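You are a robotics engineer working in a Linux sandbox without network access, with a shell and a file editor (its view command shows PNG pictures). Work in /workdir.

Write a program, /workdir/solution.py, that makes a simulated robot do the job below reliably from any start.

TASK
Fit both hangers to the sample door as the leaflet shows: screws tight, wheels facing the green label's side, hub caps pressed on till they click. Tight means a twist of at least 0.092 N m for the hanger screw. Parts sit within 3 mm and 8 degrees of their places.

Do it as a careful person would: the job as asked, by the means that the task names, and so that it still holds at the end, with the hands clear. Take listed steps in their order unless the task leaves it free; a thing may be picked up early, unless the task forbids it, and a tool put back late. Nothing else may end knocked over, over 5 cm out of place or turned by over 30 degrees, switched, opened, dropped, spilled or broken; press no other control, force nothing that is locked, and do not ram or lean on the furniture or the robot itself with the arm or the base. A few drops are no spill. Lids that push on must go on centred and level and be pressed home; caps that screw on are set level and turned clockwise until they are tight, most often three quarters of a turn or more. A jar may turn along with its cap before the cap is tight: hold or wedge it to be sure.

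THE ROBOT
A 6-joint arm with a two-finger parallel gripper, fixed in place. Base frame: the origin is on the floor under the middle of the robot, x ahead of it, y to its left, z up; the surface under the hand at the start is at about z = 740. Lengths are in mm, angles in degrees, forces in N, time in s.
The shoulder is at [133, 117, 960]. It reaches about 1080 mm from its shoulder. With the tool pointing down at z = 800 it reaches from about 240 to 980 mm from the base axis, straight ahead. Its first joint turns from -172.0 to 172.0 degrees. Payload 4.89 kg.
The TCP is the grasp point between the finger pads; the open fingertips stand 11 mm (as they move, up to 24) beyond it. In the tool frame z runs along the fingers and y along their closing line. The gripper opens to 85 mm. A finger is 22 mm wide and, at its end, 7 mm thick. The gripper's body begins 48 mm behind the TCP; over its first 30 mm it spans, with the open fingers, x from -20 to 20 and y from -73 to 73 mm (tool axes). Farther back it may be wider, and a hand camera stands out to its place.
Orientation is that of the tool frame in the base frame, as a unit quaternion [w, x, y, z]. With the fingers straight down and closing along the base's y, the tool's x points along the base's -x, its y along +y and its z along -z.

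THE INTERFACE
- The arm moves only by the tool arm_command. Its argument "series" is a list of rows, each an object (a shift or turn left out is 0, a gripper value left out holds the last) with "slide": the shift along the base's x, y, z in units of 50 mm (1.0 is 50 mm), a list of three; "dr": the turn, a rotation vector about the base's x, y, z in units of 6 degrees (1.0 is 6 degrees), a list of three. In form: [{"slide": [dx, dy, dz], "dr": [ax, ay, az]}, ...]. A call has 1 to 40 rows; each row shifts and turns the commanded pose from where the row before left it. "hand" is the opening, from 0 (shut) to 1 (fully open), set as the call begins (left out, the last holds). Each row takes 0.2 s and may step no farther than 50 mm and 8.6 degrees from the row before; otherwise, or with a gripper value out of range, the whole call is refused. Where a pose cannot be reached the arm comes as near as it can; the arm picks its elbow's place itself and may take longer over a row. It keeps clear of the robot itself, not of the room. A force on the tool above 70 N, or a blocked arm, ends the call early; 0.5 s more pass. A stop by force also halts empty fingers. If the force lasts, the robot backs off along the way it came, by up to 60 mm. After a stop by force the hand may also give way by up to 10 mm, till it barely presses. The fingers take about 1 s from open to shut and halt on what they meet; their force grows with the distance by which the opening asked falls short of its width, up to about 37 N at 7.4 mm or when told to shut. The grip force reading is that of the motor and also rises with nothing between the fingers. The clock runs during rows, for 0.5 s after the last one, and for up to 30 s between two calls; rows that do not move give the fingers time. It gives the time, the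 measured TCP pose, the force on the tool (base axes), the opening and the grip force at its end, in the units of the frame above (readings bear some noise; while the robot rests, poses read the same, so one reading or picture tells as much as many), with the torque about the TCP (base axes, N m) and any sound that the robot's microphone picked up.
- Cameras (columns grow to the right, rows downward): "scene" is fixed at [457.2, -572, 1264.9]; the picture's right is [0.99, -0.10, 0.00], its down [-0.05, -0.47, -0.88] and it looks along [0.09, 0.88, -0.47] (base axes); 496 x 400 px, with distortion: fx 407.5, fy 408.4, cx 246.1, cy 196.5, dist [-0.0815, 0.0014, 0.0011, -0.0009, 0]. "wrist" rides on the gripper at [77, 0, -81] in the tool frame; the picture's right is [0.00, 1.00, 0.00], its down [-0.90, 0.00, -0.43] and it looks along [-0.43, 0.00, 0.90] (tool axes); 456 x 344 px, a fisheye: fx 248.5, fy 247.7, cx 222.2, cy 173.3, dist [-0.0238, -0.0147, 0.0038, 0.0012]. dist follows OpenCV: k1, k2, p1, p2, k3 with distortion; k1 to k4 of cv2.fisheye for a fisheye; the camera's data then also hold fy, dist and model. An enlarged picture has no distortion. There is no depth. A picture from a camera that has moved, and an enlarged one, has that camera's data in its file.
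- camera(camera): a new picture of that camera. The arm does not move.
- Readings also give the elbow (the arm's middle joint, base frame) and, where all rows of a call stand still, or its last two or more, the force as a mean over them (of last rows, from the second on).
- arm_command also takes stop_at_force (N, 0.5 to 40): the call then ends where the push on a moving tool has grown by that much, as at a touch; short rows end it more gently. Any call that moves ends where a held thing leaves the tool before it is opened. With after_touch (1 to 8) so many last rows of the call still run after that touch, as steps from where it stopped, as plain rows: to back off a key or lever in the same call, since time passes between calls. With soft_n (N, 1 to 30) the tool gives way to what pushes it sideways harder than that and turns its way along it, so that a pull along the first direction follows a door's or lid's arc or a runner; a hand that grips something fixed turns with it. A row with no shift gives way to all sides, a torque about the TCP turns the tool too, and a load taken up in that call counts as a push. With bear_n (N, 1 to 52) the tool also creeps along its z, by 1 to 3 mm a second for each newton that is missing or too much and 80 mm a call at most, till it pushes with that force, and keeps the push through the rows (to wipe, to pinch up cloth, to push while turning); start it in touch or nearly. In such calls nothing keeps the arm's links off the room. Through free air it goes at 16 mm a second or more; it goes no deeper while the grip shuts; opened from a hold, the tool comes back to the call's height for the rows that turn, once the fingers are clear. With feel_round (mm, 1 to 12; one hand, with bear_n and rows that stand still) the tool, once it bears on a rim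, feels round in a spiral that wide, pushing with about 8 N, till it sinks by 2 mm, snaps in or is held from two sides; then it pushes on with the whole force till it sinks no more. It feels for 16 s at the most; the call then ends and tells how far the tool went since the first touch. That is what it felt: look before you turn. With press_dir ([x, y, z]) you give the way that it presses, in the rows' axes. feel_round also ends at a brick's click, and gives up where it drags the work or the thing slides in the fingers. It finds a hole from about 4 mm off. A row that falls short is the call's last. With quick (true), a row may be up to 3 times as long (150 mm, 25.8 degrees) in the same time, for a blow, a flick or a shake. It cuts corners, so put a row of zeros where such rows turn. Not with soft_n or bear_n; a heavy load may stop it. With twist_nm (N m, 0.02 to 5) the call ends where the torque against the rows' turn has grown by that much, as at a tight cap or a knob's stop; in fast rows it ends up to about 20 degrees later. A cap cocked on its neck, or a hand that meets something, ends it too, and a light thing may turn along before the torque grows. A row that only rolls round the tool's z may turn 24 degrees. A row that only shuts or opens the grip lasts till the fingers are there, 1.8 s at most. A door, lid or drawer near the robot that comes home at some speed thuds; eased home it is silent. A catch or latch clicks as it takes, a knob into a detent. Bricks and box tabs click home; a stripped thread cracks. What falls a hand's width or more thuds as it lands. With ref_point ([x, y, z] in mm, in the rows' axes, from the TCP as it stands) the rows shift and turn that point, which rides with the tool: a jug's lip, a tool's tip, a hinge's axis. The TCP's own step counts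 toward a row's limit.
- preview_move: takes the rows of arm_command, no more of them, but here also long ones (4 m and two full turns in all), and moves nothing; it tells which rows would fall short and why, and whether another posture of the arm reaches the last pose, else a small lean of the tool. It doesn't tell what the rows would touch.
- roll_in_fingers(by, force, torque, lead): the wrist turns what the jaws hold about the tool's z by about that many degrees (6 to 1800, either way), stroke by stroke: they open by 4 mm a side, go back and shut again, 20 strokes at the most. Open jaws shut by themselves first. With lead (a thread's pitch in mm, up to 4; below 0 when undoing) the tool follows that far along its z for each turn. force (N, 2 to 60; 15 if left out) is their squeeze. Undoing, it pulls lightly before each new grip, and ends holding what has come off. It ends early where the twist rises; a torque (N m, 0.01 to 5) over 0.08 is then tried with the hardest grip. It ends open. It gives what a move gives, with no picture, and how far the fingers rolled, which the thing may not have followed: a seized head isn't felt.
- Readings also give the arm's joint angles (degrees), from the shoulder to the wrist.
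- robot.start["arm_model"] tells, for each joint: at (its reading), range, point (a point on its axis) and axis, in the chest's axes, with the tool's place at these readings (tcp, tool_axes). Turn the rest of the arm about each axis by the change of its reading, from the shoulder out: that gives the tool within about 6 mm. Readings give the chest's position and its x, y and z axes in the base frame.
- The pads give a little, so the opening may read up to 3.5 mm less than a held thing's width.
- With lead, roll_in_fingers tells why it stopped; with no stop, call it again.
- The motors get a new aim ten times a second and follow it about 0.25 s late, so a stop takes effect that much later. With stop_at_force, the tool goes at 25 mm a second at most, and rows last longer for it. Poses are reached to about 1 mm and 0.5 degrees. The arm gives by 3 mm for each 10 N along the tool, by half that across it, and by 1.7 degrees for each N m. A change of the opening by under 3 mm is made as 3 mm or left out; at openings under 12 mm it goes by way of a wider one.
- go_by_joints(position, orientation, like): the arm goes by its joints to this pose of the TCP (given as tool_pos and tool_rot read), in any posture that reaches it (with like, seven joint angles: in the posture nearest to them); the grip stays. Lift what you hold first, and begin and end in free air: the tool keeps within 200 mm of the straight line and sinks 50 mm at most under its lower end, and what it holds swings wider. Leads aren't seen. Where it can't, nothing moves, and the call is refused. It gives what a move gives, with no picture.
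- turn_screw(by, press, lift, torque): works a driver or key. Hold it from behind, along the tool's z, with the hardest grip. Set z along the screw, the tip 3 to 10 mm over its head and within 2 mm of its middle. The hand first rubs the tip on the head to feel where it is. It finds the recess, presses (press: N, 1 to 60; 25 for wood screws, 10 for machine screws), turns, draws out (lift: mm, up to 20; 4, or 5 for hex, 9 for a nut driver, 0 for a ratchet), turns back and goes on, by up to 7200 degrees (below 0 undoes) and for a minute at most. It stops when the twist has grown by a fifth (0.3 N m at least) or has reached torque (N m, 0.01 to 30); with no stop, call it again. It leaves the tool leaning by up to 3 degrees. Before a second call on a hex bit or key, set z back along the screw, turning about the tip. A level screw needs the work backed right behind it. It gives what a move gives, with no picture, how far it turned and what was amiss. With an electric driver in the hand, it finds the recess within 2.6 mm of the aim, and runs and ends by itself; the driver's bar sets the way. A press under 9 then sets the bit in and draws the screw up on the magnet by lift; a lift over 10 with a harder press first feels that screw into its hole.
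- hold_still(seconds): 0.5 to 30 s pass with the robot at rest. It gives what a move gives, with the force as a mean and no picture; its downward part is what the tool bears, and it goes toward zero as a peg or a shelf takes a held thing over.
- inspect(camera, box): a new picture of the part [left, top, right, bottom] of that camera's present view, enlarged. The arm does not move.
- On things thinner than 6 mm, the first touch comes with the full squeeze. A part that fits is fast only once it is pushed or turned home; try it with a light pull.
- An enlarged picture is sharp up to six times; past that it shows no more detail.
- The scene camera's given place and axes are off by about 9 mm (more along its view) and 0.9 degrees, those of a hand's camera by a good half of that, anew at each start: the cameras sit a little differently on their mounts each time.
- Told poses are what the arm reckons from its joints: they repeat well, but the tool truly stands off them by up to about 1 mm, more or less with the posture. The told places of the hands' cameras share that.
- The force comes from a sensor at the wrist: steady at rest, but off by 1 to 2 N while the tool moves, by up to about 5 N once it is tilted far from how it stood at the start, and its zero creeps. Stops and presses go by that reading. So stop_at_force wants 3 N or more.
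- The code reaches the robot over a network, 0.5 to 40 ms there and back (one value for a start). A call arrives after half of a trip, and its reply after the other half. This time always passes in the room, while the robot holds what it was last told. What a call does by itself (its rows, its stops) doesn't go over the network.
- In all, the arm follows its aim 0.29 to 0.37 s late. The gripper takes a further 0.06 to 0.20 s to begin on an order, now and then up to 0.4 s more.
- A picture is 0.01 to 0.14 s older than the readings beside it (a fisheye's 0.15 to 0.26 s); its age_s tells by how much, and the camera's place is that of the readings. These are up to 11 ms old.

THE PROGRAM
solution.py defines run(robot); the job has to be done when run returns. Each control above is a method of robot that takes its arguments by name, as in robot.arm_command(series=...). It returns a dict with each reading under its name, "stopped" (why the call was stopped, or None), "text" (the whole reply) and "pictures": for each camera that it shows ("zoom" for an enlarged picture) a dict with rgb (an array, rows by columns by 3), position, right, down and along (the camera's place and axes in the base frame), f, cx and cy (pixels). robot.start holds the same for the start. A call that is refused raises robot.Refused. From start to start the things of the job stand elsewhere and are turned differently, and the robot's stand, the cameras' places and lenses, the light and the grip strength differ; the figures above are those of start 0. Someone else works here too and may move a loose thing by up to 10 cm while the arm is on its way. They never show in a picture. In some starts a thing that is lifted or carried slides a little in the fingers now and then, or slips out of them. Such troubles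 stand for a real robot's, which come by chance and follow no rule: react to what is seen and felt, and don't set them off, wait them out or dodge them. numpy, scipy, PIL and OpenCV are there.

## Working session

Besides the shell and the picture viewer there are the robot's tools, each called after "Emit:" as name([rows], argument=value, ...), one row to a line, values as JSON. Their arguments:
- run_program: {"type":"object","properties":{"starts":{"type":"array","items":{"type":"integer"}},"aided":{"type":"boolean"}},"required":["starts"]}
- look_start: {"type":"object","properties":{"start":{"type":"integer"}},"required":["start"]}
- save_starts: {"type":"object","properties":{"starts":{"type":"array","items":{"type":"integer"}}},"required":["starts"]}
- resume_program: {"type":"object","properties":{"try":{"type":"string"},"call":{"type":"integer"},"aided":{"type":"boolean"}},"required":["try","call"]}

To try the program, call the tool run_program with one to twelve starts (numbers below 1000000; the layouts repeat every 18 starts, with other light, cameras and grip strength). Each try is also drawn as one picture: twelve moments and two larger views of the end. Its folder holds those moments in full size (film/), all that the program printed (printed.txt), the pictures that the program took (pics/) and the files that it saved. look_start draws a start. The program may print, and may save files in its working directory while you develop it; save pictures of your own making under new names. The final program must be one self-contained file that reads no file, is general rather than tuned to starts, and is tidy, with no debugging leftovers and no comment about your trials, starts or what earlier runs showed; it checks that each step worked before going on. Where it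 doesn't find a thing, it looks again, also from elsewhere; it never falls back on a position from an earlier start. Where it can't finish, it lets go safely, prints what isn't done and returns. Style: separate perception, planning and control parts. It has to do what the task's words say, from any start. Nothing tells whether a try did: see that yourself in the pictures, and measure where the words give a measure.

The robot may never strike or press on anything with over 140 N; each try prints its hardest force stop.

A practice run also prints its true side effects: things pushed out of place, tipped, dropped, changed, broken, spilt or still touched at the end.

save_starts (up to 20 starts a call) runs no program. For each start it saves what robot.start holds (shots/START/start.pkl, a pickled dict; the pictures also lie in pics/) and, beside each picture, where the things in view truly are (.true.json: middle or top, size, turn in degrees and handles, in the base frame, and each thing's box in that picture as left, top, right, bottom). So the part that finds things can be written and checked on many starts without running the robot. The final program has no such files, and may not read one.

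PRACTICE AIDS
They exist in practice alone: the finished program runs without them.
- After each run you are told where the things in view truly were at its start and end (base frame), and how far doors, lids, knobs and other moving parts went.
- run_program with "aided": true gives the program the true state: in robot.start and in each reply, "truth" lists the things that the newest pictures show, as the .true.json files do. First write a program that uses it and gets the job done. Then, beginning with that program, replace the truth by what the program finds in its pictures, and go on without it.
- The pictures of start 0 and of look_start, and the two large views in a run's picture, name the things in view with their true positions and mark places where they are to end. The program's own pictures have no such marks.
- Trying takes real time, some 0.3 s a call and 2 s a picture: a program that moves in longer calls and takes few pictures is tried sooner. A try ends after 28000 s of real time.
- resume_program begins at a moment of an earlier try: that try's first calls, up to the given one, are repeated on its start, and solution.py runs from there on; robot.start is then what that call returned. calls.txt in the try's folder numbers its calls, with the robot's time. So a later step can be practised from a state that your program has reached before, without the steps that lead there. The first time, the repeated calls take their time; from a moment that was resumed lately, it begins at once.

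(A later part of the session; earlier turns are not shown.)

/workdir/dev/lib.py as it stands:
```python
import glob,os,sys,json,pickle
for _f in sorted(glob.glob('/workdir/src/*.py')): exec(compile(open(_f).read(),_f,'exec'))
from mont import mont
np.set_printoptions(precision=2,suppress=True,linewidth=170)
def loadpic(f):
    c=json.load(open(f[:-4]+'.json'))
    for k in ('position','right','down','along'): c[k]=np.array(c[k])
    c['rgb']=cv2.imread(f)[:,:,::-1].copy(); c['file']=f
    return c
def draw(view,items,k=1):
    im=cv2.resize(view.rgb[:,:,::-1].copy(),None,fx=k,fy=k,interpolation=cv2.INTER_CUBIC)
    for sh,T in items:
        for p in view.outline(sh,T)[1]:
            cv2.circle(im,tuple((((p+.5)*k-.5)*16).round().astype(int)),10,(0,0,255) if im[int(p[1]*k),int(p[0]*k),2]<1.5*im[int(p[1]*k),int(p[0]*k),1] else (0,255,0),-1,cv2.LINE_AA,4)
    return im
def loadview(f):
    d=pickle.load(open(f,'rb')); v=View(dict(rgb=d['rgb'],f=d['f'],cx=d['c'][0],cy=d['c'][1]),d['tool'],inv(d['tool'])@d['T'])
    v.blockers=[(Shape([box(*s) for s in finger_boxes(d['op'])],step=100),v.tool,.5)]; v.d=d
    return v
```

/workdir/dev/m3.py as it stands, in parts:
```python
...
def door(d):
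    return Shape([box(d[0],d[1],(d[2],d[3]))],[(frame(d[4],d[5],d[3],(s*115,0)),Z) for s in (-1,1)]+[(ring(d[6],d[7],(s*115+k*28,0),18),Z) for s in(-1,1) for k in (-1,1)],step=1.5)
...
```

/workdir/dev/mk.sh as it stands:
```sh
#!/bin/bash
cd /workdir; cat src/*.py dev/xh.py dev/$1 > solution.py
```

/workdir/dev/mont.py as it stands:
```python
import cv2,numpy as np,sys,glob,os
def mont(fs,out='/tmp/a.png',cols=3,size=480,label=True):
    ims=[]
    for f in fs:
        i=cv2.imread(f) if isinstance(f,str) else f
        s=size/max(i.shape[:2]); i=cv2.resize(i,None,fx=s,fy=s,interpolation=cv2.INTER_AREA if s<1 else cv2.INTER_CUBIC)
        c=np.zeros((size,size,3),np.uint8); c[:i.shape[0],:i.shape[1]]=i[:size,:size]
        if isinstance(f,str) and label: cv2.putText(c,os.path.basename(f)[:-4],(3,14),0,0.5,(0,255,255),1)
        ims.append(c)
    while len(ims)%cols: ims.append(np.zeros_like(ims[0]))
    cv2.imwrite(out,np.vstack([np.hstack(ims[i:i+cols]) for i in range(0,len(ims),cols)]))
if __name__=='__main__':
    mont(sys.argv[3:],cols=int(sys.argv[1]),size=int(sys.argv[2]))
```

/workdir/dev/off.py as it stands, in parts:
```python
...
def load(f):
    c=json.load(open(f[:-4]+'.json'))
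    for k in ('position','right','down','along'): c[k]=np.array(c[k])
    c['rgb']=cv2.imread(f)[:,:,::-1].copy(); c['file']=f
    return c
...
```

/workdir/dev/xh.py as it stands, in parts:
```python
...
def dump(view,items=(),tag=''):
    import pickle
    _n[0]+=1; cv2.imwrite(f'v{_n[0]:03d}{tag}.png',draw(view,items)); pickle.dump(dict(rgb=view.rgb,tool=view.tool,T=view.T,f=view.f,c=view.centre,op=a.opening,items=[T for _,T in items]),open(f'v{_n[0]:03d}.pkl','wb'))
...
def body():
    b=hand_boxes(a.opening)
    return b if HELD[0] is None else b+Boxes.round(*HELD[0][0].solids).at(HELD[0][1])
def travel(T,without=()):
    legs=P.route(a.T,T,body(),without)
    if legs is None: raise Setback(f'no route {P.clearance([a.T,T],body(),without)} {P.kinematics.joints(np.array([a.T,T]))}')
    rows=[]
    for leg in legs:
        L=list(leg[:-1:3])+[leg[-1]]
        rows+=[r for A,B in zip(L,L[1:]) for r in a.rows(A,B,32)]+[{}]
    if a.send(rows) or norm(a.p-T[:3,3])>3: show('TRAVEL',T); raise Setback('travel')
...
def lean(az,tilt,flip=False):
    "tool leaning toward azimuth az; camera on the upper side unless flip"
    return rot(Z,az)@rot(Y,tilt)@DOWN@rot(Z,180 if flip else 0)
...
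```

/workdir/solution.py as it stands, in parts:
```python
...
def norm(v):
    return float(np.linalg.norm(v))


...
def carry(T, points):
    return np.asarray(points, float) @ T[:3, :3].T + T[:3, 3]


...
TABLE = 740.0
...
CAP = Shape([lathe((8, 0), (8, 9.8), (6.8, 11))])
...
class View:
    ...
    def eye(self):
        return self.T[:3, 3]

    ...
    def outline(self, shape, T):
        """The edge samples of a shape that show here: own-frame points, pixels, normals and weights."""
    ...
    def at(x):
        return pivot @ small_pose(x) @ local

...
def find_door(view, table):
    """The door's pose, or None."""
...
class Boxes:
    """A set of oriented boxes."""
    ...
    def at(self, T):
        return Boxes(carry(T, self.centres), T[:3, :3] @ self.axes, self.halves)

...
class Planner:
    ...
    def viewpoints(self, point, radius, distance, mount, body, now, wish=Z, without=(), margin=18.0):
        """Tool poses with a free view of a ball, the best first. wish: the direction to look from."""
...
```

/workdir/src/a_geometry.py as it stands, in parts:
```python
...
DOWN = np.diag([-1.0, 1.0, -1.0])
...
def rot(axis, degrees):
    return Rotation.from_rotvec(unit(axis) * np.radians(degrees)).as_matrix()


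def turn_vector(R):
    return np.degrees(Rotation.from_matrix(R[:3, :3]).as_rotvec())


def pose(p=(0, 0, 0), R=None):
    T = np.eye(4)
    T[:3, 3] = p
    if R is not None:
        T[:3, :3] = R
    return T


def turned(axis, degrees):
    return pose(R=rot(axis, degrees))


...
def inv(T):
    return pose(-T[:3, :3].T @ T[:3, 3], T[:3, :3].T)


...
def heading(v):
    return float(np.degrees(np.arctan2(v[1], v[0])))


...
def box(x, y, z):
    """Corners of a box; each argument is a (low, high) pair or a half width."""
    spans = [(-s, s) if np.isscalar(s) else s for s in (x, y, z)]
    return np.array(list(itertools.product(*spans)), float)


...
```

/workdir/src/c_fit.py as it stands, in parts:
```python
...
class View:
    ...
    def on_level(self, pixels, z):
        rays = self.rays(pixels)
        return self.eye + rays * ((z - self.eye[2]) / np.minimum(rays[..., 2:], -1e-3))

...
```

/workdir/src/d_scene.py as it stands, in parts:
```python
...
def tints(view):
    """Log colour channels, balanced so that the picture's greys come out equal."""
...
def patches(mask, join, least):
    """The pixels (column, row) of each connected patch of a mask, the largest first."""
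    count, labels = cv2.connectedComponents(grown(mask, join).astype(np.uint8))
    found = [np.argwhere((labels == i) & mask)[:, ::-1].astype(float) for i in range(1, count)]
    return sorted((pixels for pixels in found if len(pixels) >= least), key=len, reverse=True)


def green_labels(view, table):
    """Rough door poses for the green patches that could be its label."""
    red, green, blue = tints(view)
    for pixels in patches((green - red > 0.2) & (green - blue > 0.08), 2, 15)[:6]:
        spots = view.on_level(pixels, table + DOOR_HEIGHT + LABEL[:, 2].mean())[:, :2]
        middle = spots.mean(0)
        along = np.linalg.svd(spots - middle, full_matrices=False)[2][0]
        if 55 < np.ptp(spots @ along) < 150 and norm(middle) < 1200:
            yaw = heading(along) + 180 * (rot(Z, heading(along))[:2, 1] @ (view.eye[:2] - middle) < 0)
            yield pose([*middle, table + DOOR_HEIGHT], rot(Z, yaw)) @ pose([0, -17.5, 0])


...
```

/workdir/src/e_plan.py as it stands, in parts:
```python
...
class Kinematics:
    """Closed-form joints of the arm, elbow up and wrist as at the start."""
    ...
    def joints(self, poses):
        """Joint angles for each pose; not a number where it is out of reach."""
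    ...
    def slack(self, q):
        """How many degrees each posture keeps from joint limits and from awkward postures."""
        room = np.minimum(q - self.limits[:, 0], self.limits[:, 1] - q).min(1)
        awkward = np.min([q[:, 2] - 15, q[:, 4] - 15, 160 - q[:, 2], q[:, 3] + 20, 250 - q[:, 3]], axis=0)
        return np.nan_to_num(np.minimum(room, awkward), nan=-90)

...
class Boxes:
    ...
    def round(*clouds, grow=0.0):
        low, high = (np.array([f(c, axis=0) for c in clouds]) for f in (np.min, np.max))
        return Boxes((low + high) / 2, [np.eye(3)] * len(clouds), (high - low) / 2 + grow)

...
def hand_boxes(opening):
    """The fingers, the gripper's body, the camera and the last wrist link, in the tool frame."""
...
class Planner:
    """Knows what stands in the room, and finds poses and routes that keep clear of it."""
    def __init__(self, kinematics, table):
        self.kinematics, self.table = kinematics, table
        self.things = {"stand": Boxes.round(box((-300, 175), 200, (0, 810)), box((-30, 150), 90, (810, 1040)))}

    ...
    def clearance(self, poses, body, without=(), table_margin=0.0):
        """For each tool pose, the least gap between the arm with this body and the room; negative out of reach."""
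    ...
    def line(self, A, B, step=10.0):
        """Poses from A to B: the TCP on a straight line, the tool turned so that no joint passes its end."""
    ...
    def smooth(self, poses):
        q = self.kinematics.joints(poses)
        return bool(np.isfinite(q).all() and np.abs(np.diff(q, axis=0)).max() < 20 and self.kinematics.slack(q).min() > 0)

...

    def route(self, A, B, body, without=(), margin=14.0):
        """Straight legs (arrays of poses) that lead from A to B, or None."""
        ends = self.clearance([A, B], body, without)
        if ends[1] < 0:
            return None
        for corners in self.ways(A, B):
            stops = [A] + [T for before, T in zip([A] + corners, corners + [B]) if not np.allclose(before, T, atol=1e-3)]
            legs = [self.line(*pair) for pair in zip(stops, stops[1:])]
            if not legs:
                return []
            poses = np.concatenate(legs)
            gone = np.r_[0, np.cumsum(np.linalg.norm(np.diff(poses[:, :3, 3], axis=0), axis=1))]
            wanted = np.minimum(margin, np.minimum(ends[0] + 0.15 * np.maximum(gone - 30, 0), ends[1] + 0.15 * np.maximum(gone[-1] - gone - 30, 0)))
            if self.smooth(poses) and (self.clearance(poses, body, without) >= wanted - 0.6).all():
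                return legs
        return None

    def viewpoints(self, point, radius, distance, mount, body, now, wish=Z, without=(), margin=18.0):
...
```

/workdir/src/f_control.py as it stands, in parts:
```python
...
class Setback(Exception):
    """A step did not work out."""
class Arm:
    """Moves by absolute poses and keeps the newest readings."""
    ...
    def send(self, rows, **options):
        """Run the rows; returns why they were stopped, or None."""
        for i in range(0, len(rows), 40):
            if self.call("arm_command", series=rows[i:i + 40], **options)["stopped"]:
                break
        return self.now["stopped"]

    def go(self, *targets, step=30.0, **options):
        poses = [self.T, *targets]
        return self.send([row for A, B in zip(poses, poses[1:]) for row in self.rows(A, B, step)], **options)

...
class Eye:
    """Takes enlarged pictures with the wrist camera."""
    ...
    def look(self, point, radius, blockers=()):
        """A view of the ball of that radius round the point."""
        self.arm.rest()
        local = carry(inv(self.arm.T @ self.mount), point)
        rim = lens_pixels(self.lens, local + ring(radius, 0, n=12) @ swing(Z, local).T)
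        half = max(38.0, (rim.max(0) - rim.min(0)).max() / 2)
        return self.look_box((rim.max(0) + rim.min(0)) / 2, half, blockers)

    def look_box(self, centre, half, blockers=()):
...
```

```bash
cd /workdir; cat runs/034_start2/calls.txt; ls runs/034_start2; cat > /tmp/t.py <<'E'
import sys; sys.path.insert(0,'/workdir/dev')
from lib import *
ims=[]
for s in (1,2,3,4,6,15):
    d=glob.glob(f'/workdir/runs/03[45]_start{s}')[0]
    for f in sorted(glob.glob(d+'/v*.pkl')):
        v=loadview(f); print(s,f[-8:],[(g[:3,3],round(heading(g[:3,0]))) for g in green_labels(v,740)])
    ims+=sorted(glob.glob(d+'/v*.png'))[:2]
mont(ims,cols=4,size=400)
K=Kinematics(pickle.load(open('/workdir/shots/2/start.pkl','rb')))
print(K.joints(np.array([turned(Z,az)@pose([r,0,1110],rot(Y,-25)@DOWN) for az,r in ((15,420),(-5,395),(-25,420),(-30,458))])))
E
python3 /tmp/t.py
```

```text
1 1.0 s arm_command
2 3.5 s arm_command
3 4.5 s hold_still
4 4.5 s inspect
5 7.3 s arm_command
6 8.3 s hold_still
7 8.3 s inspect
8 12.4 s arm_command
calls.txt
film
film.png
pics
printed.txt
solution.py
v001.pkl
v001w.png
v002.pkl
v002w.png
1 v001.pkl []
1 v002.pkl []
2 v001.pkl []
2 v002.pkl []
3 v001.pkl []
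3 v002.pkl []
4 v001.pkl []
4 v002.pkl []
6 v001.pkl []
6 v002.pkl []
15 v001.pkl []
15 v002.pkl []
[[-12.52 -37.91 128.51 113.07  78.74 -25.27]
 [-41.33 -43.76 129.77 106.6   75.5  -33.68]
 [-60.88 -37.28 127.88 111.3   75.66 -33.25]
 [-61.64 -29.44 124.95 117.16  77.19 -29.18]]
```

View /tmp/a.png

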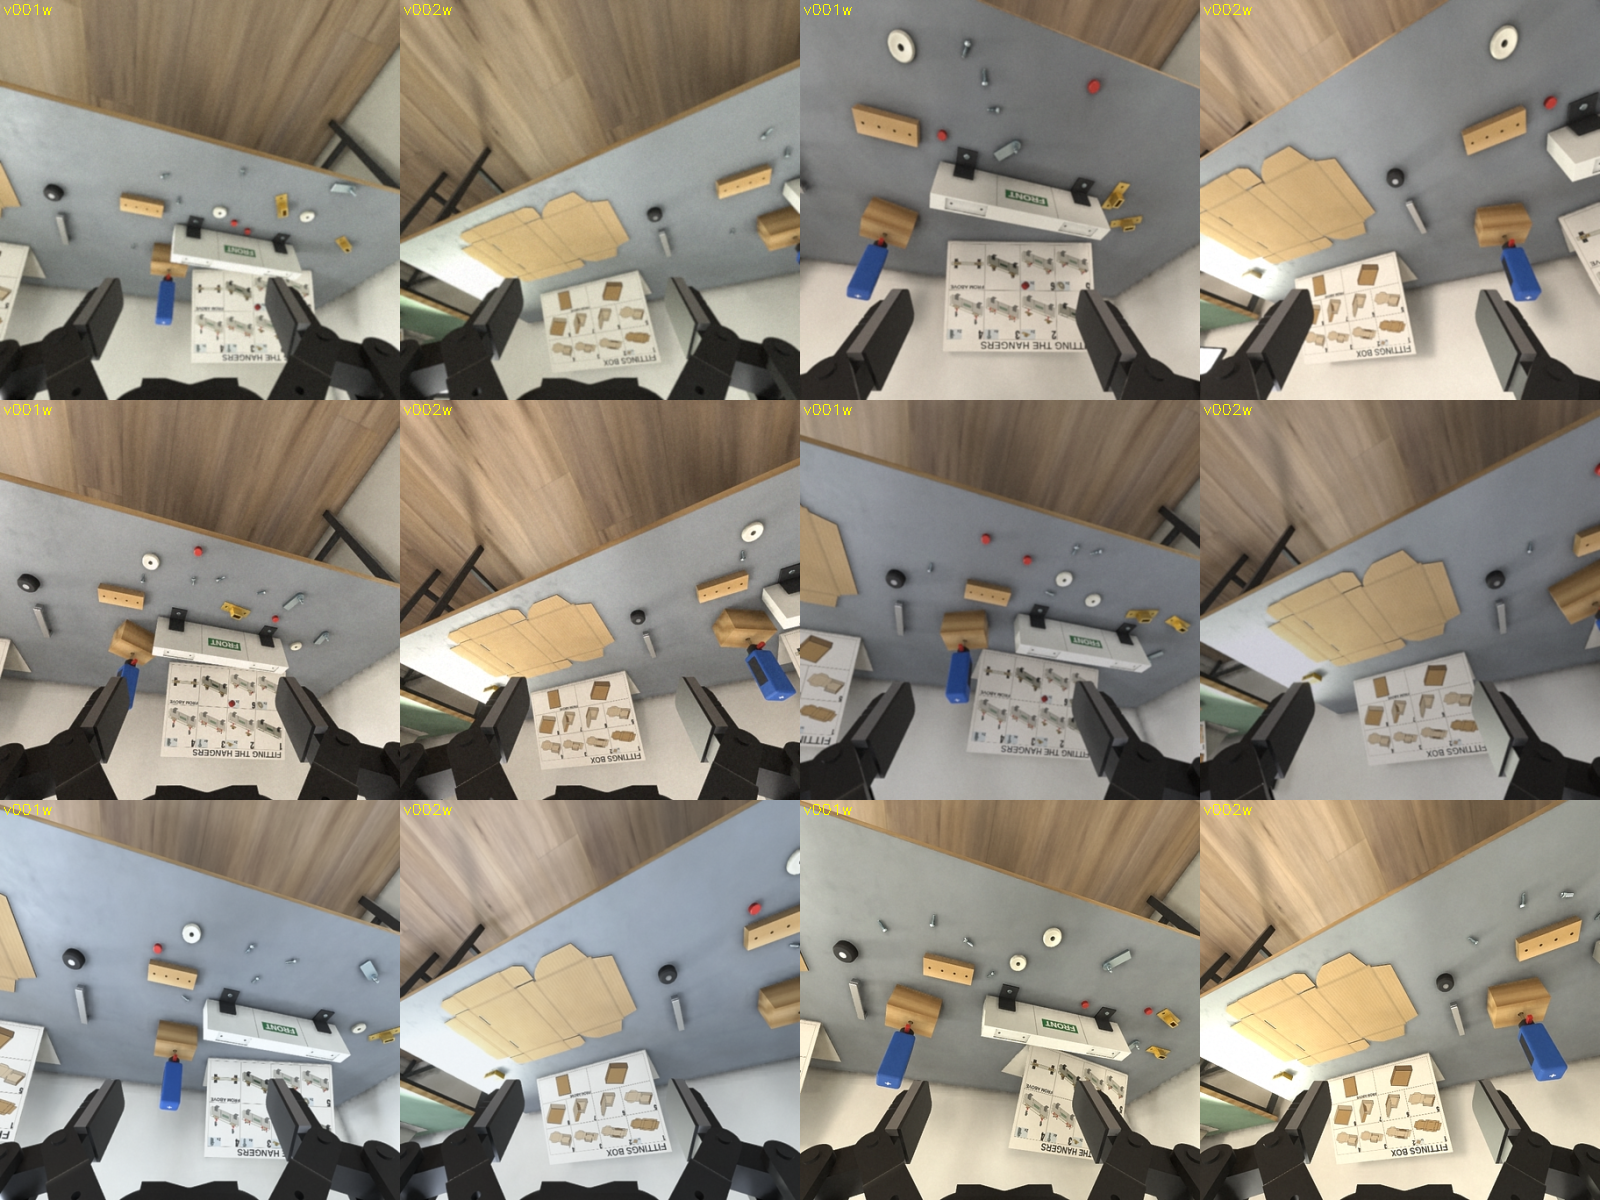

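```bash
cd /workdir; cat > /tmp/t.py <<'E'
import sys; sys.path.insert(0,'/workdir/dev')
from lib import *
for s in (1,2,3,4,6,15):
    d=glob.glob(f'/workdir/runs/03[45]_start{s}')[0]
    v=loadview(d+'/v001.pkl'); r,g,b=tints(v)
    for px in patches((g-r>.2)&(g-b>.08),2,15)[:3]:
        sp=v.on_level(px,802)[:,:2]; i=px[:,::-1].astype(int).T; print(s,len(px),sp.mean(0),np.ptp(sp,axis=0),np.median((g-r)[tuple(i)]),np.median((g-b)[tuple(i)]))
    print(s,'max',np.percentile(np.minimum(g-r,g-b),[99.9,99.99,100]),v.rgb.dtype)
E
python3 /tmp/t.py
cat > dev/x16.py <<'E'
def run(robot):
    global a,e,P
    a=Arm(robot); K=Kinematics(robot.start); P=Planner(K,TZ); ch=np.random.default_rng(0); out=[]
    while len(out)<260:
        r=ch.uniform(250,520); az=ch.uniform(-70,80); z=ch.uniform(760,1250)
        T=turned(Z,az)@pose([r,0,z],lean(ch.uniform(0,360),ch.uniform(0,65),ch.random()<.5))
        if P.clearance([T],hand_boxes(85))[0]<3: continue
        mid=turned(Z,az)@pose([560,0,1050],DOWN); L=np.concatenate([P.line(a.T,mid)[::8],P.line(mid,T)[::4],[T]])
        if not P.smooth(np.concatenate([P.line(mid,T)])) or P.clearance(L,hand_boxes(85)).min()<0 or len(L)>40: continue
        rows=[{'slide':((B[:3,3]-A[:3,3])/50).tolist(),'dr':(turn_vector(B@inv(A))/6).tolist()} for A,B in zip(L,L[1:])]
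        t=robot.preview_move(series=rows)['text']; out.append((L,t))
    import pickle; pickle.dump(out,open('pv.pkl','wb'))
E
dev/mk.sh x16.py
```

```text
1 max [0.05 0.12 0.29] uint8
2 28 [562.54 166.29] [13.16  7.87] 0.32363224 0.30854607
2 max [0.06 0.25 0.41] uint8
3 23 [706.02 214.2 ] [21.03  9.3 ] 0.3206749 0.3239727
3 max [0.08 0.24 0.41] uint8
4 20 [653.95 357.05] [18.   14.76] 0.29973698 0.20763803
4 max [0.07 0.15 0.28] uint8
6 33 [614.56 316.07] [16.79 19.5 ] 0.3336382 0.20576334
6 max [0.09 0.19 0.33] uint8
15 35 [619.3  269.22] [17.99 18.53] 0.3424635 0.3375101
15 max [0.11 0.31 0.45] uint8
```

Emit:
run_program(starts=[7])

```text
start 7: the program ran to its end; ended at 11 s after 260 calls; force stops 0; side effects: none; picture: runs/036_start7/film.png
truly, at the start (base frame, mm): hanger bracket middle [511.0, 450.0, 753.0], turned 84.0 degrees; axle post middle [577.0, 502.0, 755.0], turned 154.0 degrees; nylon wheel middle [462.0, 224.0, 745.0], turned -77.0 degrees; hanger bracket middle [660.0, 638.0, 753.0], turned 66.0 degrees; axle post middle [456.0, 526.0, 755.0], turned 95.0 degrees; nylon wheel middle [546.0, 205.0, 745.0], turned -108.0 degrees; hub cap middle [445.0, 481.0, 745.0], turned -174.0 degrees; hanger screw middle [485.0, 106.0, 743.0], turned 130.0 degrees; hub cap middle [626.0, -91.0, 745.0], turned 33.0 degrees
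truly, at the end (base frame, mm): hanger bracket middle [511.0, 450.0, 753.0], turned 84.0 degrees; axle post middle [577.0, 502.0, 755.0], turned 154.0 degrees; nylon wheel middle [462.0, 224.0, 745.0], turned -77.0 degrees; hanger bracket middle [660.0, 638.0, 753.0], turned 66.0 degrees; axle post middle [456.0, 526.0, 755.0], turned 95.0 degrees; nylon wheel middle [546.0, 205.0, 745.0], turned -108.0 degrees; hub cap middle [445.0, 481.0, 745.0], turned -174.0 degrees; hanger screw middle [485.0, 106.0, 743.0], turned 130.0 degrees; hub cap middle [626.0, -91.0, 745.0], turned 33.0 degrees
```

```bash
cd /workdir; cat > /tmp/t.py <<'E'
import sys,re,collections; sys.path.insert(0,'/workdir/dev')
from lib import *
K=Kinematics(pickle.load(open('/workdir/shots/7/start.pkl','rb')))
out=pickle.load(open('/workdir/runs/036_start7/pv.pkl','rb')); ok=[];bad=[]
for L,t in out:
    if 'every row' in t: ok+=list(K.joints(L))
    else:
        m=re.search(r'row (\d+): ([^;]*)',t); i=int(m.group(1)); bad.append((m.group(2),K.joints(L[i][None])[0],L[i][:3,3],L[i][:3,2])); ok+=list(K.joints(L[:i]))
ok=np.array(ok); print(len(bad),ok.min(0),ok.max(0))
for b in sorted(bad,key=lambda b:b[0])[:40]: print(b[0][-22:],b[1].round(),b[2].round(),b[3].round(1))
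print([t for L,t in out if 'every row' not in t][0])
E
python3 /tmp/t.py
```

```text
127 [ -66.88  -65.01   64.51   16.71   42.86 -172.79] [ 87.14  46.74 157.98 225.73 145.1  172.94]
 meet the robot's body [ 50. -21. 111.  90.  90.  55.] [ 176.  343. 1116.] [ 0.  0. -1.]
 meet the robot's body [ 48. -17. 109.  92.  90.  50.] [ 205.  362. 1114.] [ 0.  0. -1.]
 meet the robot's body [ 48. -18. 109.  91.  90.  51.] [ 198.  357. 1114.] [ 0.  0. -1.]
 meet the robot's body [ 48. -18. 109.  91.  90.  51.] [ 199.  357. 1114.] [ 0.  0. -1.]
 meet the robot's body [ 61. -20. 112. 111. 105.  27.] [ 199.  398. 1157.] [ 0.4  0.2 -0.9]
 meet the robot's body [ 49. -20. 110.  90.  90.  53.] [ 190.  350. 1115.] [ 0.  0. -1.]
 meet the robot's body [ 60. -18. 119. 111. 119.  45.] [ 241.  343. 1097.] [ 0.5 -0.1 -0.9]
 meet the robot's body [ 52. -24. 112.  88.  90.  60.] [ 151.  333. 1118.] [ 0.  0. -1.]
 meet the robot's body [  69.  -19.  135.  142.  101. -113.] [ 124.  410. 1019.] [ 0.3  0.3 -0.9]
 meet the robot's body [ 35. -20. 112.  92.  90.  36.] [ 265.  310. 1103.] [ 0.  0. -1.]
 meet the robot's body [ 52. -17. 105.  80.  72. -90.] [  99.  394. 1133.] [-0.3  0.1 -0.9]
 meet the robot's body [ 48. -17. 109.  92.  90.  49.] [ 207.  363. 1113.] [ 0.  0. -1.]
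 meet the robot's body [ 50. -23. 112.  89.  90.  57.] [ 167.  338. 1117.] [ 0.  0. -1.]
 meet the robot's body [ 48. -19. 110.  91.  90.  51.] [ 196.  354. 1115.] [ 0.  0. -1.]
 meet the robot's body [ 52. -25. 113.  88.  90.  61.] [ 146.  331. 1118.] [ 0.  0. -1.]
 meet the robot's body [  75.  -17.  109.   96.  105. -101.] [  94.  391. 1130.] [ 0.3  0.  -1. ]
 meet the robot's body [ 50. -22. 111.  89.  90.  56.] [ 171.  341. 1117.] [ 0.  0. -1.]
 meet the robot's body [ 51. -18. 122. 110.  84.  86.] [ 169.  389. 1040.] [-0.   0.1 -1. ]
 meet the robot's body [ 53. -25. 113.  88.  90.  63.] [ 138.  329. 1118.] [ 0.  0. -1.]
 meet the robot's body [ 49. -20. 110.  90.  90.  53.] [ 185.  348. 1116.] [ 0.  0. -1.]
 meet the robot's body [ 58. -16. 120. 124. 132.  57.] [ 303.  341. 1139.] [ 0.7 -0.1 -0.7]
 meet the robot's body [ 48. -17. 109.  92.  90.  50.] [ 204.  362. 1114.] [ 0.  0. -1.]
 meet the robot's body [ 48. -17. 109.  92.  90.  50.] [ 205.  363. 1114.] [ 0.  0. -1.]
 meet the robot's body [ 53. -25. 113.  88.  90.  62.] [ 139.  330. 1118.] [ 0.  0. -1.]
 meet the robot's body [ 43. -18.  98.  87.  95.  32.] [ 266.  340. 1203.] [ 0.2  0.  -1. ]
 meet the robot's body [ 35. -21. 113.  92.  90.  36.] [ 260.  304. 1104.] [ 0.  0. -1.]
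 meet the robot's body [ 49. -20. 110.  90.  90.  53.] [ 188.  349. 1116.] [ 0.  0. -1.]
 meet the robot's body [ 51. -23. 112.  89.  90.  58.] [ 162.  336. 1117.] [ 0.  0. -1.]
 meet the robot's body [ 51. -23. 112.  89.  90.  58.] [ 160.  336. 1117.] [ 0.  0. -1.]
 meet the robot's body [ 53. -25. 113.  88.  90.  63.] [ 137.  329. 1118.] [ 0.  0. -1.]
 meet the robot's body [ 50. -23. 112.  89.  90.  57.] [ 167.  338. 1117.] [ 0.  0. -1.]
 meet the robot's body [ 42. -24. 134. 125.  88.  -6.] [ 229.  342. 1004.] [ 0.2  0.2 -1. ]
 meet the robot's body [  61.  -19.  127.  132.  119. -132.] [ 244.  371. 1091.] [ 0.6  0.1 -0.8]
 meet the robot's body [ 48. -18. 109.  91.  90.  51.] [ 199.  356. 1114.] [ 0.  0. -1.]
 meet the robot's body [ 33. -24. 117. 102.  92.   5.] [ 288.  298. 1106.] [ 0.2  0.1 -1. ]
 meet the robot's body [ 48. -18. 109.  91.  90.  51.] [ 198.  358. 1114.] [ 0.  0. -1.]
 meet the robot's body [ 51. -23. 112.  89.  90.  58.] [ 162.  336. 1117.] [ 0.  0. -1.]
 meet the robot's body [ 49. -20. 110.  90.  90.  53.] [ 185.  348. 1116.] [ 0.  0. -1.]
 meet the robot's body [ 50. -22. 112.  89.  90.  57.] [ 168.  339. 1117.] [ 0.  0. -1.]
 meet the robot's body [ 54. -25. 113.  88.  90.  63.] [ 135.  329. 1118.] [ 0.  0. -1.]
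would fall short: row 2, 3, 4, 5, 6, 7, 8, 9, 10, 11, 12, 13, 14, 15, 16, 17, 18, 19 (row 2: the arm would meet the robot's body; short by 52.0 mm and 1.0 degrees; another posture of the arm reaches the last pose)
```

```bash
cd /workdir; cat >> /tmp/t.py <<'E'
im=np.full((600,800,3),255,np.uint8)
for q in ok: cv2.circle(im,(int((q[0]+100)*4),int((60-q[1])*4)),1,(0,160,0),-1)
for b in bad: cv2.circle(im,(int((b[1][0]+100)*4),int((60-b[1][1])*4)),3,(0,0,255),1)
for g in range(-100,100,20): cv2.putText(im,str(g),((g+100)*4,590),0,.4,(0,0,0)); cv2.putText(im,str(g),(0,(60-g)*4),0,.4,(0,0,0))
cv2.imwrite('/tmp/a.png',im)
print(collections.Counter(b[0] for b in bad))
for b in bad:
    if b[1][1]>-12 or b[1][0]<20: print(b[0][-22:],b[1].round(),b[2].round(),b[3].round(1))
E
python3 /tmp/t.py | tail -n +43 | head -50
```

```text
Counter({"the arm would meet the robot's body": 127})
 meet the robot's body [-14. -22. 145.  69.  57.  16.] [185. 243. 939.] [-0.5  0.7 -0.5]
 meet the robot's body [ -4. -48. 152.  97.  74.  62.] [205. 190. 904.] [-0.1  0.3 -1. ]
```

View /tmp/a.png

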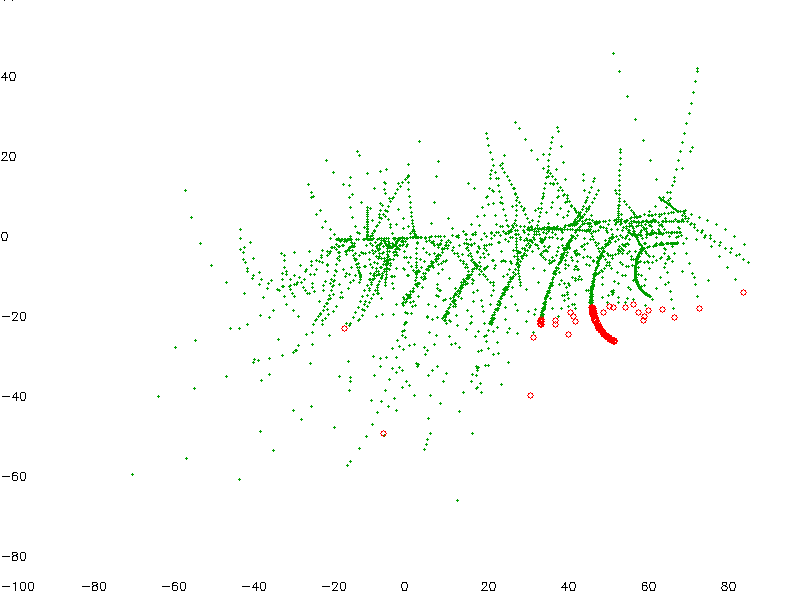

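```bash
cd /workdir; python3 - <<'E'
p='src/e_plan.py'; s=open(p).read()
s=s.replace('''        awkward = np.min([q[:, 2] - 15, q[:, 4] - 15, 160 - q[:, 2], q[:, 3] + 20, 250 - q[:, 3]], axis=0)
''','''        elbow_at_body = 2 * np.maximum(24 - q[:, 0], q[:, 1] + 13)
        awkward = np.min([q[:, 2] - 15, q[:, 4] - 15, 160 - q[:, 2], q[:, 3] + 20, 250 - q[:, 3], elbow_at_body], axis=0)
''')
s=s.replace("box((-30, 150), 90, (810, 1040))","box((-100, 190), 200, (810, 1030))")
s=s.replace('''    def route(self, A, B, body, without=(), margin=14.0):
        """Straight legs (arrays of poses) that lead from A to B, or None."""''','''    def routes(self, A, B, body, without=(), margin=14.0):
        """Clear routes from A to B, each a list of straight legs (arrays of poses)."""''')
s=s.replace('''        if ends[1] < 0:
            return None
''','''        if ends[1] < 0:
            return
''').replace('''            if not legs:
                return []
''','''            if not legs:
                yield []
                return
''').replace('''                return legs
        return None
''','''                yield legs
''')
open(p,'w').write(s)
p='src/d_scene.py'; s=open(p).read()
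s=s.replace("(green - red > 0.2) & (green - blue > 0.08), 2, 15","(green - red > 0.07) & (green - blue > 0.02) & (2 * green - red - blue > 0.17), 2, 15")
open(p,'w').write(s)
p='dev/xh.py'; s=open(p).read()
s=s.replace("legs=P.route(a.T,T,body(),without)","legs=next(P.routes(a.T,T,body(),without),None)")
open(p,'w').write(s)
E
cat > /tmp/t.py <<'E'
import sys; sys.path.insert(0,'/workdir/dev')
from lib import *
for s in range(18):
    d=glob.glob(f'/workdir/runs/03[45]_start{s}')[0]
    for f in sorted(glob.glob(d+'/v00[12].pkl')):
        v=loadview(f); print(s,[(g[:2,3].round(),round(heading(g[:3,0]))) for g in green_labels(v,740)],end=' | ')
    print()
E
python3 /tmp/t.py
```

```text
0 [(array([683., 263.]), 86)] | 0 [(array([683., 264.]), 86)] | 
1 [] | 1 [] | 
2 [(array([583., 200.]), 88)] | 2 [] | 
3 [(array([726., 250.]), 86)] | 3 [] | 
4 [(array([673., 393.]), 86)] | 4 [] | 
5 [(array([ 784., -258.]), 28)] | 5 [(array([ 762., -275.]), 42)] | 
6 [(array([634., 352.]), 87)] | 6 [] | 



10 [(array([580., 401.]), 87)] | 10 [(array([580., 401.]), 86)] | 
11 [(array([676., 358.]), 86)] | 11 [(array([676., 358.]), 86)] | 
12 [(array([675., 397.]), 85)] | 12 [(array([675., 398.]), 85)] | 
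13 [(array([ 774., -252.]), 31)] | 13 [(array([ 758., -273.]), 43)] | 
14 [(array([620., 406.]), 86)] | 14 [(array([620., 407.]), 86)] | 
15 [(array([639., 304.]), 87)] | 15 [] | 
16 [(array([739., 309.]), 86)] | 16 [(array([739., 309.]), 86)] | 
17 [(array([588., 360.]), 87)] | 17 [] | 
```

```bash
cd /workdir; python3 - <<'E'
p='src/f_control.py'; s=open(p).read()
s=s.replace('''    def go(self, *targets''','''    def reaches(self, poses):
        """Whether the robot itself sees no hindrance on the way through these poses."""
        poses = [self.T, *poses[:-1:len(poses) // 38 + 1], poses[-1]]
        rows = [row for A, B in zip(poses, poses[1:]) for row in self.rows(A, B, np.inf, np.inf)]
        return "short" not in self.robot.preview_move(series=rows)["text"]

    def go(self, *targets''')
s+='''

class Rig:
    """The arm and its camera, moved along planned routes."""

    def __init__(self, robot):
        self.arm = Arm(robot)
        self.eye = Eye(self.arm, robot.start)
        self.planner = Planner(Kinematics(robot.start), TABLE)
        self.load = Boxes()

    def body(self):
        return hand_boxes(self.arm.opening) + self.load

    def travel(self, T, without=()):
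        """Go to a pose, slowly where things are near. Returns whether there was a route."""
        for legs in itertools.islice(self.planner.routes(self.arm.T, T, self.body(), without), 6):
            if legs and not self.arm.reaches(np.concatenate(legs)):
                continue
            rows = []
            for leg in legs:
                strides = np.clip(self.planner.clearance(leg, self.body(), without) // 11, 1, 3).astype(int)
                i = 0
                while i < len(leg) - 1:
                    j = min(i + strides[i:i + 4].min(), len(leg) - 1)
                    rows += self.arm.rows(leg[i], leg[j])
                    i = j
                rows.append({})
            if self.arm.send(rows) or norm(self.arm.p - T[:3, 3]) > 5:
                raise Setback("a move was cut short")
            return True
        return False

    def face(self, point, radius, distance, wish=Z, without=()):
        """Bring the camera to where it sees a ball. Returns whether there is such a place."""
        places = self.planner.viewpoints(point, radius, distance, self.eye.mount, self.body(), self.arm.T, wish, without)
        return any(self.travel(T) for T in itertools.islice(places, 0, 60, 5))
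'''
open(p,'w').write(s)
E
cat > dev/dh.py <<'E'
np.set_printoptions(precision=2,suppress=True,linewidth=170)
import pickle,time
def draw(view,items):
    im=view.rgb[:,:,::-1].copy()
    for sh,T in items:
        for p in view.outline(sh,T)[1]: cv2.circle(im,tuple((p*16).round().astype(int)),8,(0,255,0) if sh is CAP else (0,0,255),-1,cv2.LINE_AA,4)
    return im
NC=[0]; TAG=['']
class Count:
    def __init__(s,r): s.r=r; s.start=r.start
    def __getattr__(s,k):
        def f(**kw): NC[0]+=1; return getattr(s.r,k)(**kw)
        return f
_lb=Eye.look_box
def _look_box(self,*a,**k):
    v=_lb(self,*a,**k); v.n=NC[0]
    pickle.dump(dict(rgb=v.rgb,tool=v.tool,T=v.T,f=v.f,c=v.centre,op=self.arm.opening,tag=TAG[0]),open(f'v{NC[0]:04d}.pkl','wb')); return v
Eye.look_box=_look_box
E
cat > dev/mk2.sh <<'E'
#!/bin/bash
cd /workdir; cat src/*.py dev/dh.py dev/$1 > solution.py
E
chmod +x dev/mk2.sh
cat > dev/x17.py <<'E'
def seek(g):
    for az in (15,-25,50):
        if not g.travel(turned(Z,az)@pose([470,0,1110],rot(Y,-20)@DOWN)): continue
        for col in (222,335,110):
            TAG[0]='w'
            for guess in green_labels(g.eye.look_box(np.array([col,150]),85),TABLE):
                TAG[0]='d'; D=find_door(g.eye.look(carry(guess,[0,0,-40]),230),TABLE)
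                if D is not None: return D
def run(robot):
    g=Rig(Count(robot)); a=g.arm; P=g.planner
    P.things['unknown']=Boxes.round(box((330,1500),1500,(TABLE,TABLE+275)))
    a.go(pose([*a.p[:2],max(a.p[2],1110)],a.T[:3,:3])); D=seek(g); np.save('door.npy',D)
    P.things['walls']=Boxes.round(box(2000,(-900,-430),2000),box((540,900),2000,2000)).at(D); TAG[0]='o'
    for x in (180,-200,-600):
        c=carry(D,[x,-180,-100])
        if g.face(c,1,620,D[:3,:3]@[0,.5,1],('unknown',)): g.eye.look(c,420)
    TAG[0]='t'
    for x,y in ((-400,110),(-130,110),(130,110),(380,110),(380,-130),(130,-130),(-130,-130),(-400,-130)):
        c=carry(D,[x,y,-100])
        if g.face(c,1,400,D[:3,:3]@[0,np.sign(y)*.1,1],('unknown',)): g.eye.look(c,175)
E
dev/mk2.sh x17.py
```

```text
(no output)
```

Emit:
run_program(starts=[1])

```text
start 1: the program ran to its end; ended at 59 s after 50 calls; force stops 0; side effects: none; picture: runs/037_start1/film.png
truly, at the start (base frame, mm): hanger bracket middle [673.0, 639.0, 753.0], turned 60.0 degrees; axle post middle [779.0, 337.0, 755.0], turned -132.0 degrees; nylon wheel middle [601.0, 457.0, 745.0], turned -41.0 degrees; hanger bracket middle [590.0, 377.0, 753.0], turned -145.0 degrees; axle post middle [502.0, 483.0, 755.0], turned 8.0 degrees; nylon wheel middle [646.0, 232.0, 745.0], turned -78.0 degrees; hanger screw middle [527.0, 242.0, 743.0], turned 82.0 degrees; hanger screw middle [845.0, 23.0, 743.0], turned 108.0 degrees; hub cap middle [693.0, 329.0, 745.0], turned 100.0 degrees; hanger screw middle [636.0, 123.0, 744.0], turned -175.0 degrees; hanger screw middle [577.0, 82.0, 743.0], turned -178.0 degrees; hub cap middle [672.0, 281.0, 745.0], turned -19.0 degrees; screw block middle [670.0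, 40.0, 750.0], turned -90.0 degrees; electric cross screwdriver middle [844.0, 138.0, 899.0], turned -86.0 degrees; way bar (green end pushed in: it drives in; red: o middle [839.0, 137.0, 848.0], slid to 5.0 (shut -5.0, open 5.0); electric cross screwdriver shaft middle [844.0, 138.0, 795.0], turned to -0.0 degrees (shut 0.0, open 360.0)
truly, at the end (base frame, mm): hanger bracket middle [673.0, 639.0, 753.0], turned 60.0 degrees; nylon wheel middle [601.0, 457.0, 745.0], turned -41.0 degrees; hanger bracket middle [590.0, 377.0, 753.0], turned -145.0 degrees; axle post middle [502.0, 483.0, 755.0], turned 8.0 degrees; nylon wheel middle [646.0, 232.0, 745.0], turned -78.0 degrees; hanger screw middle [527.0, 242.0, 743.0], turned 82.0 degrees; hanger screw middle [845.0, 23.0, 743.0], turned 108.0 degrees; hanger screw middle [636.0, 123.0, 744.0], turned -175.0 degrees; hanger screw middle [577.0, 82.0, 743.0], turned -178.0 degrees; electric cross screwdriver middle [844.0, 138.0, 899.0], turned -86.0 degrees; pull handle middle [810.0, -160.0, 750.0], turned -2.0 degrees; rubber door stop middle [685.0, -160.0, 750.0], turned -90.0 degrees; tool block middle [845.0, 138.0, 775.0], turned -86.0 degrees
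truly, parts that move: way bar (green end pushed in: it drives in; red: o slides from -5 (shut) to 5 (open) mm: 5 at the start, 5 to 5 on the way, 5 at the end; electric cross screwdriver shaft turns from 0 (shut) to 360 (open) degrees: -0 at the start, -0 to -0 on the way, -0 at the end
```

```bash
cd /workdir; cat > dev/vm.py <<'E'
"vm.py COLS SIZE pkl... -> /tmp/a.png"
from lib import *
ims=[]
for f in sys.argv[3:]:
    v=loadview(f); im=v.rgb[:,:,::-1].copy(); cv2.putText(im,os.path.basename(f)[1:-4]+' '+str(v.d.get('tag','')),(3,16),0,.55,(0,255,255),1); ims.append(im)
mont(ims,cols=int(sys.argv[1]),size=int(sys.argv[2]))
E
python3 dev/vm.py 5 380 runs/037_start1/v*.pkl
```

```text
(no output)
```

View /tmp/a.png

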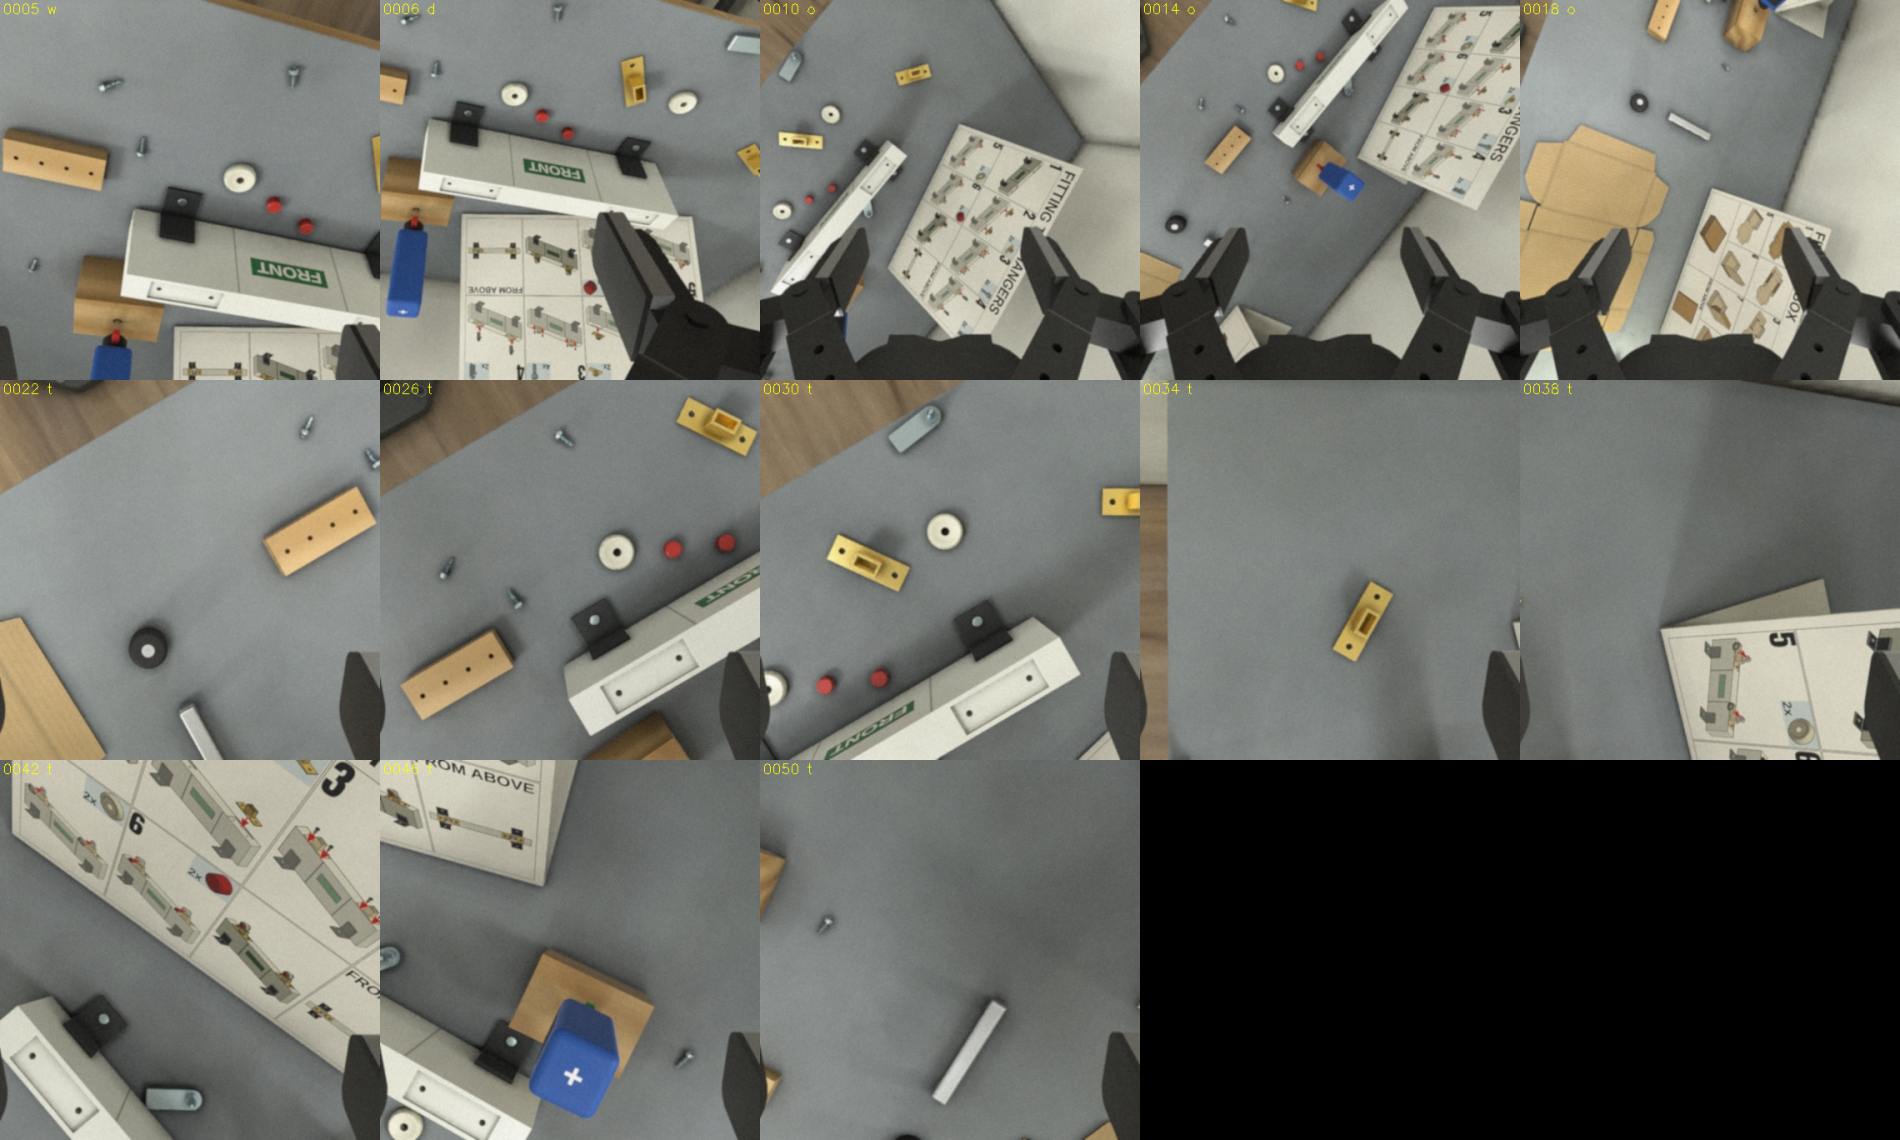

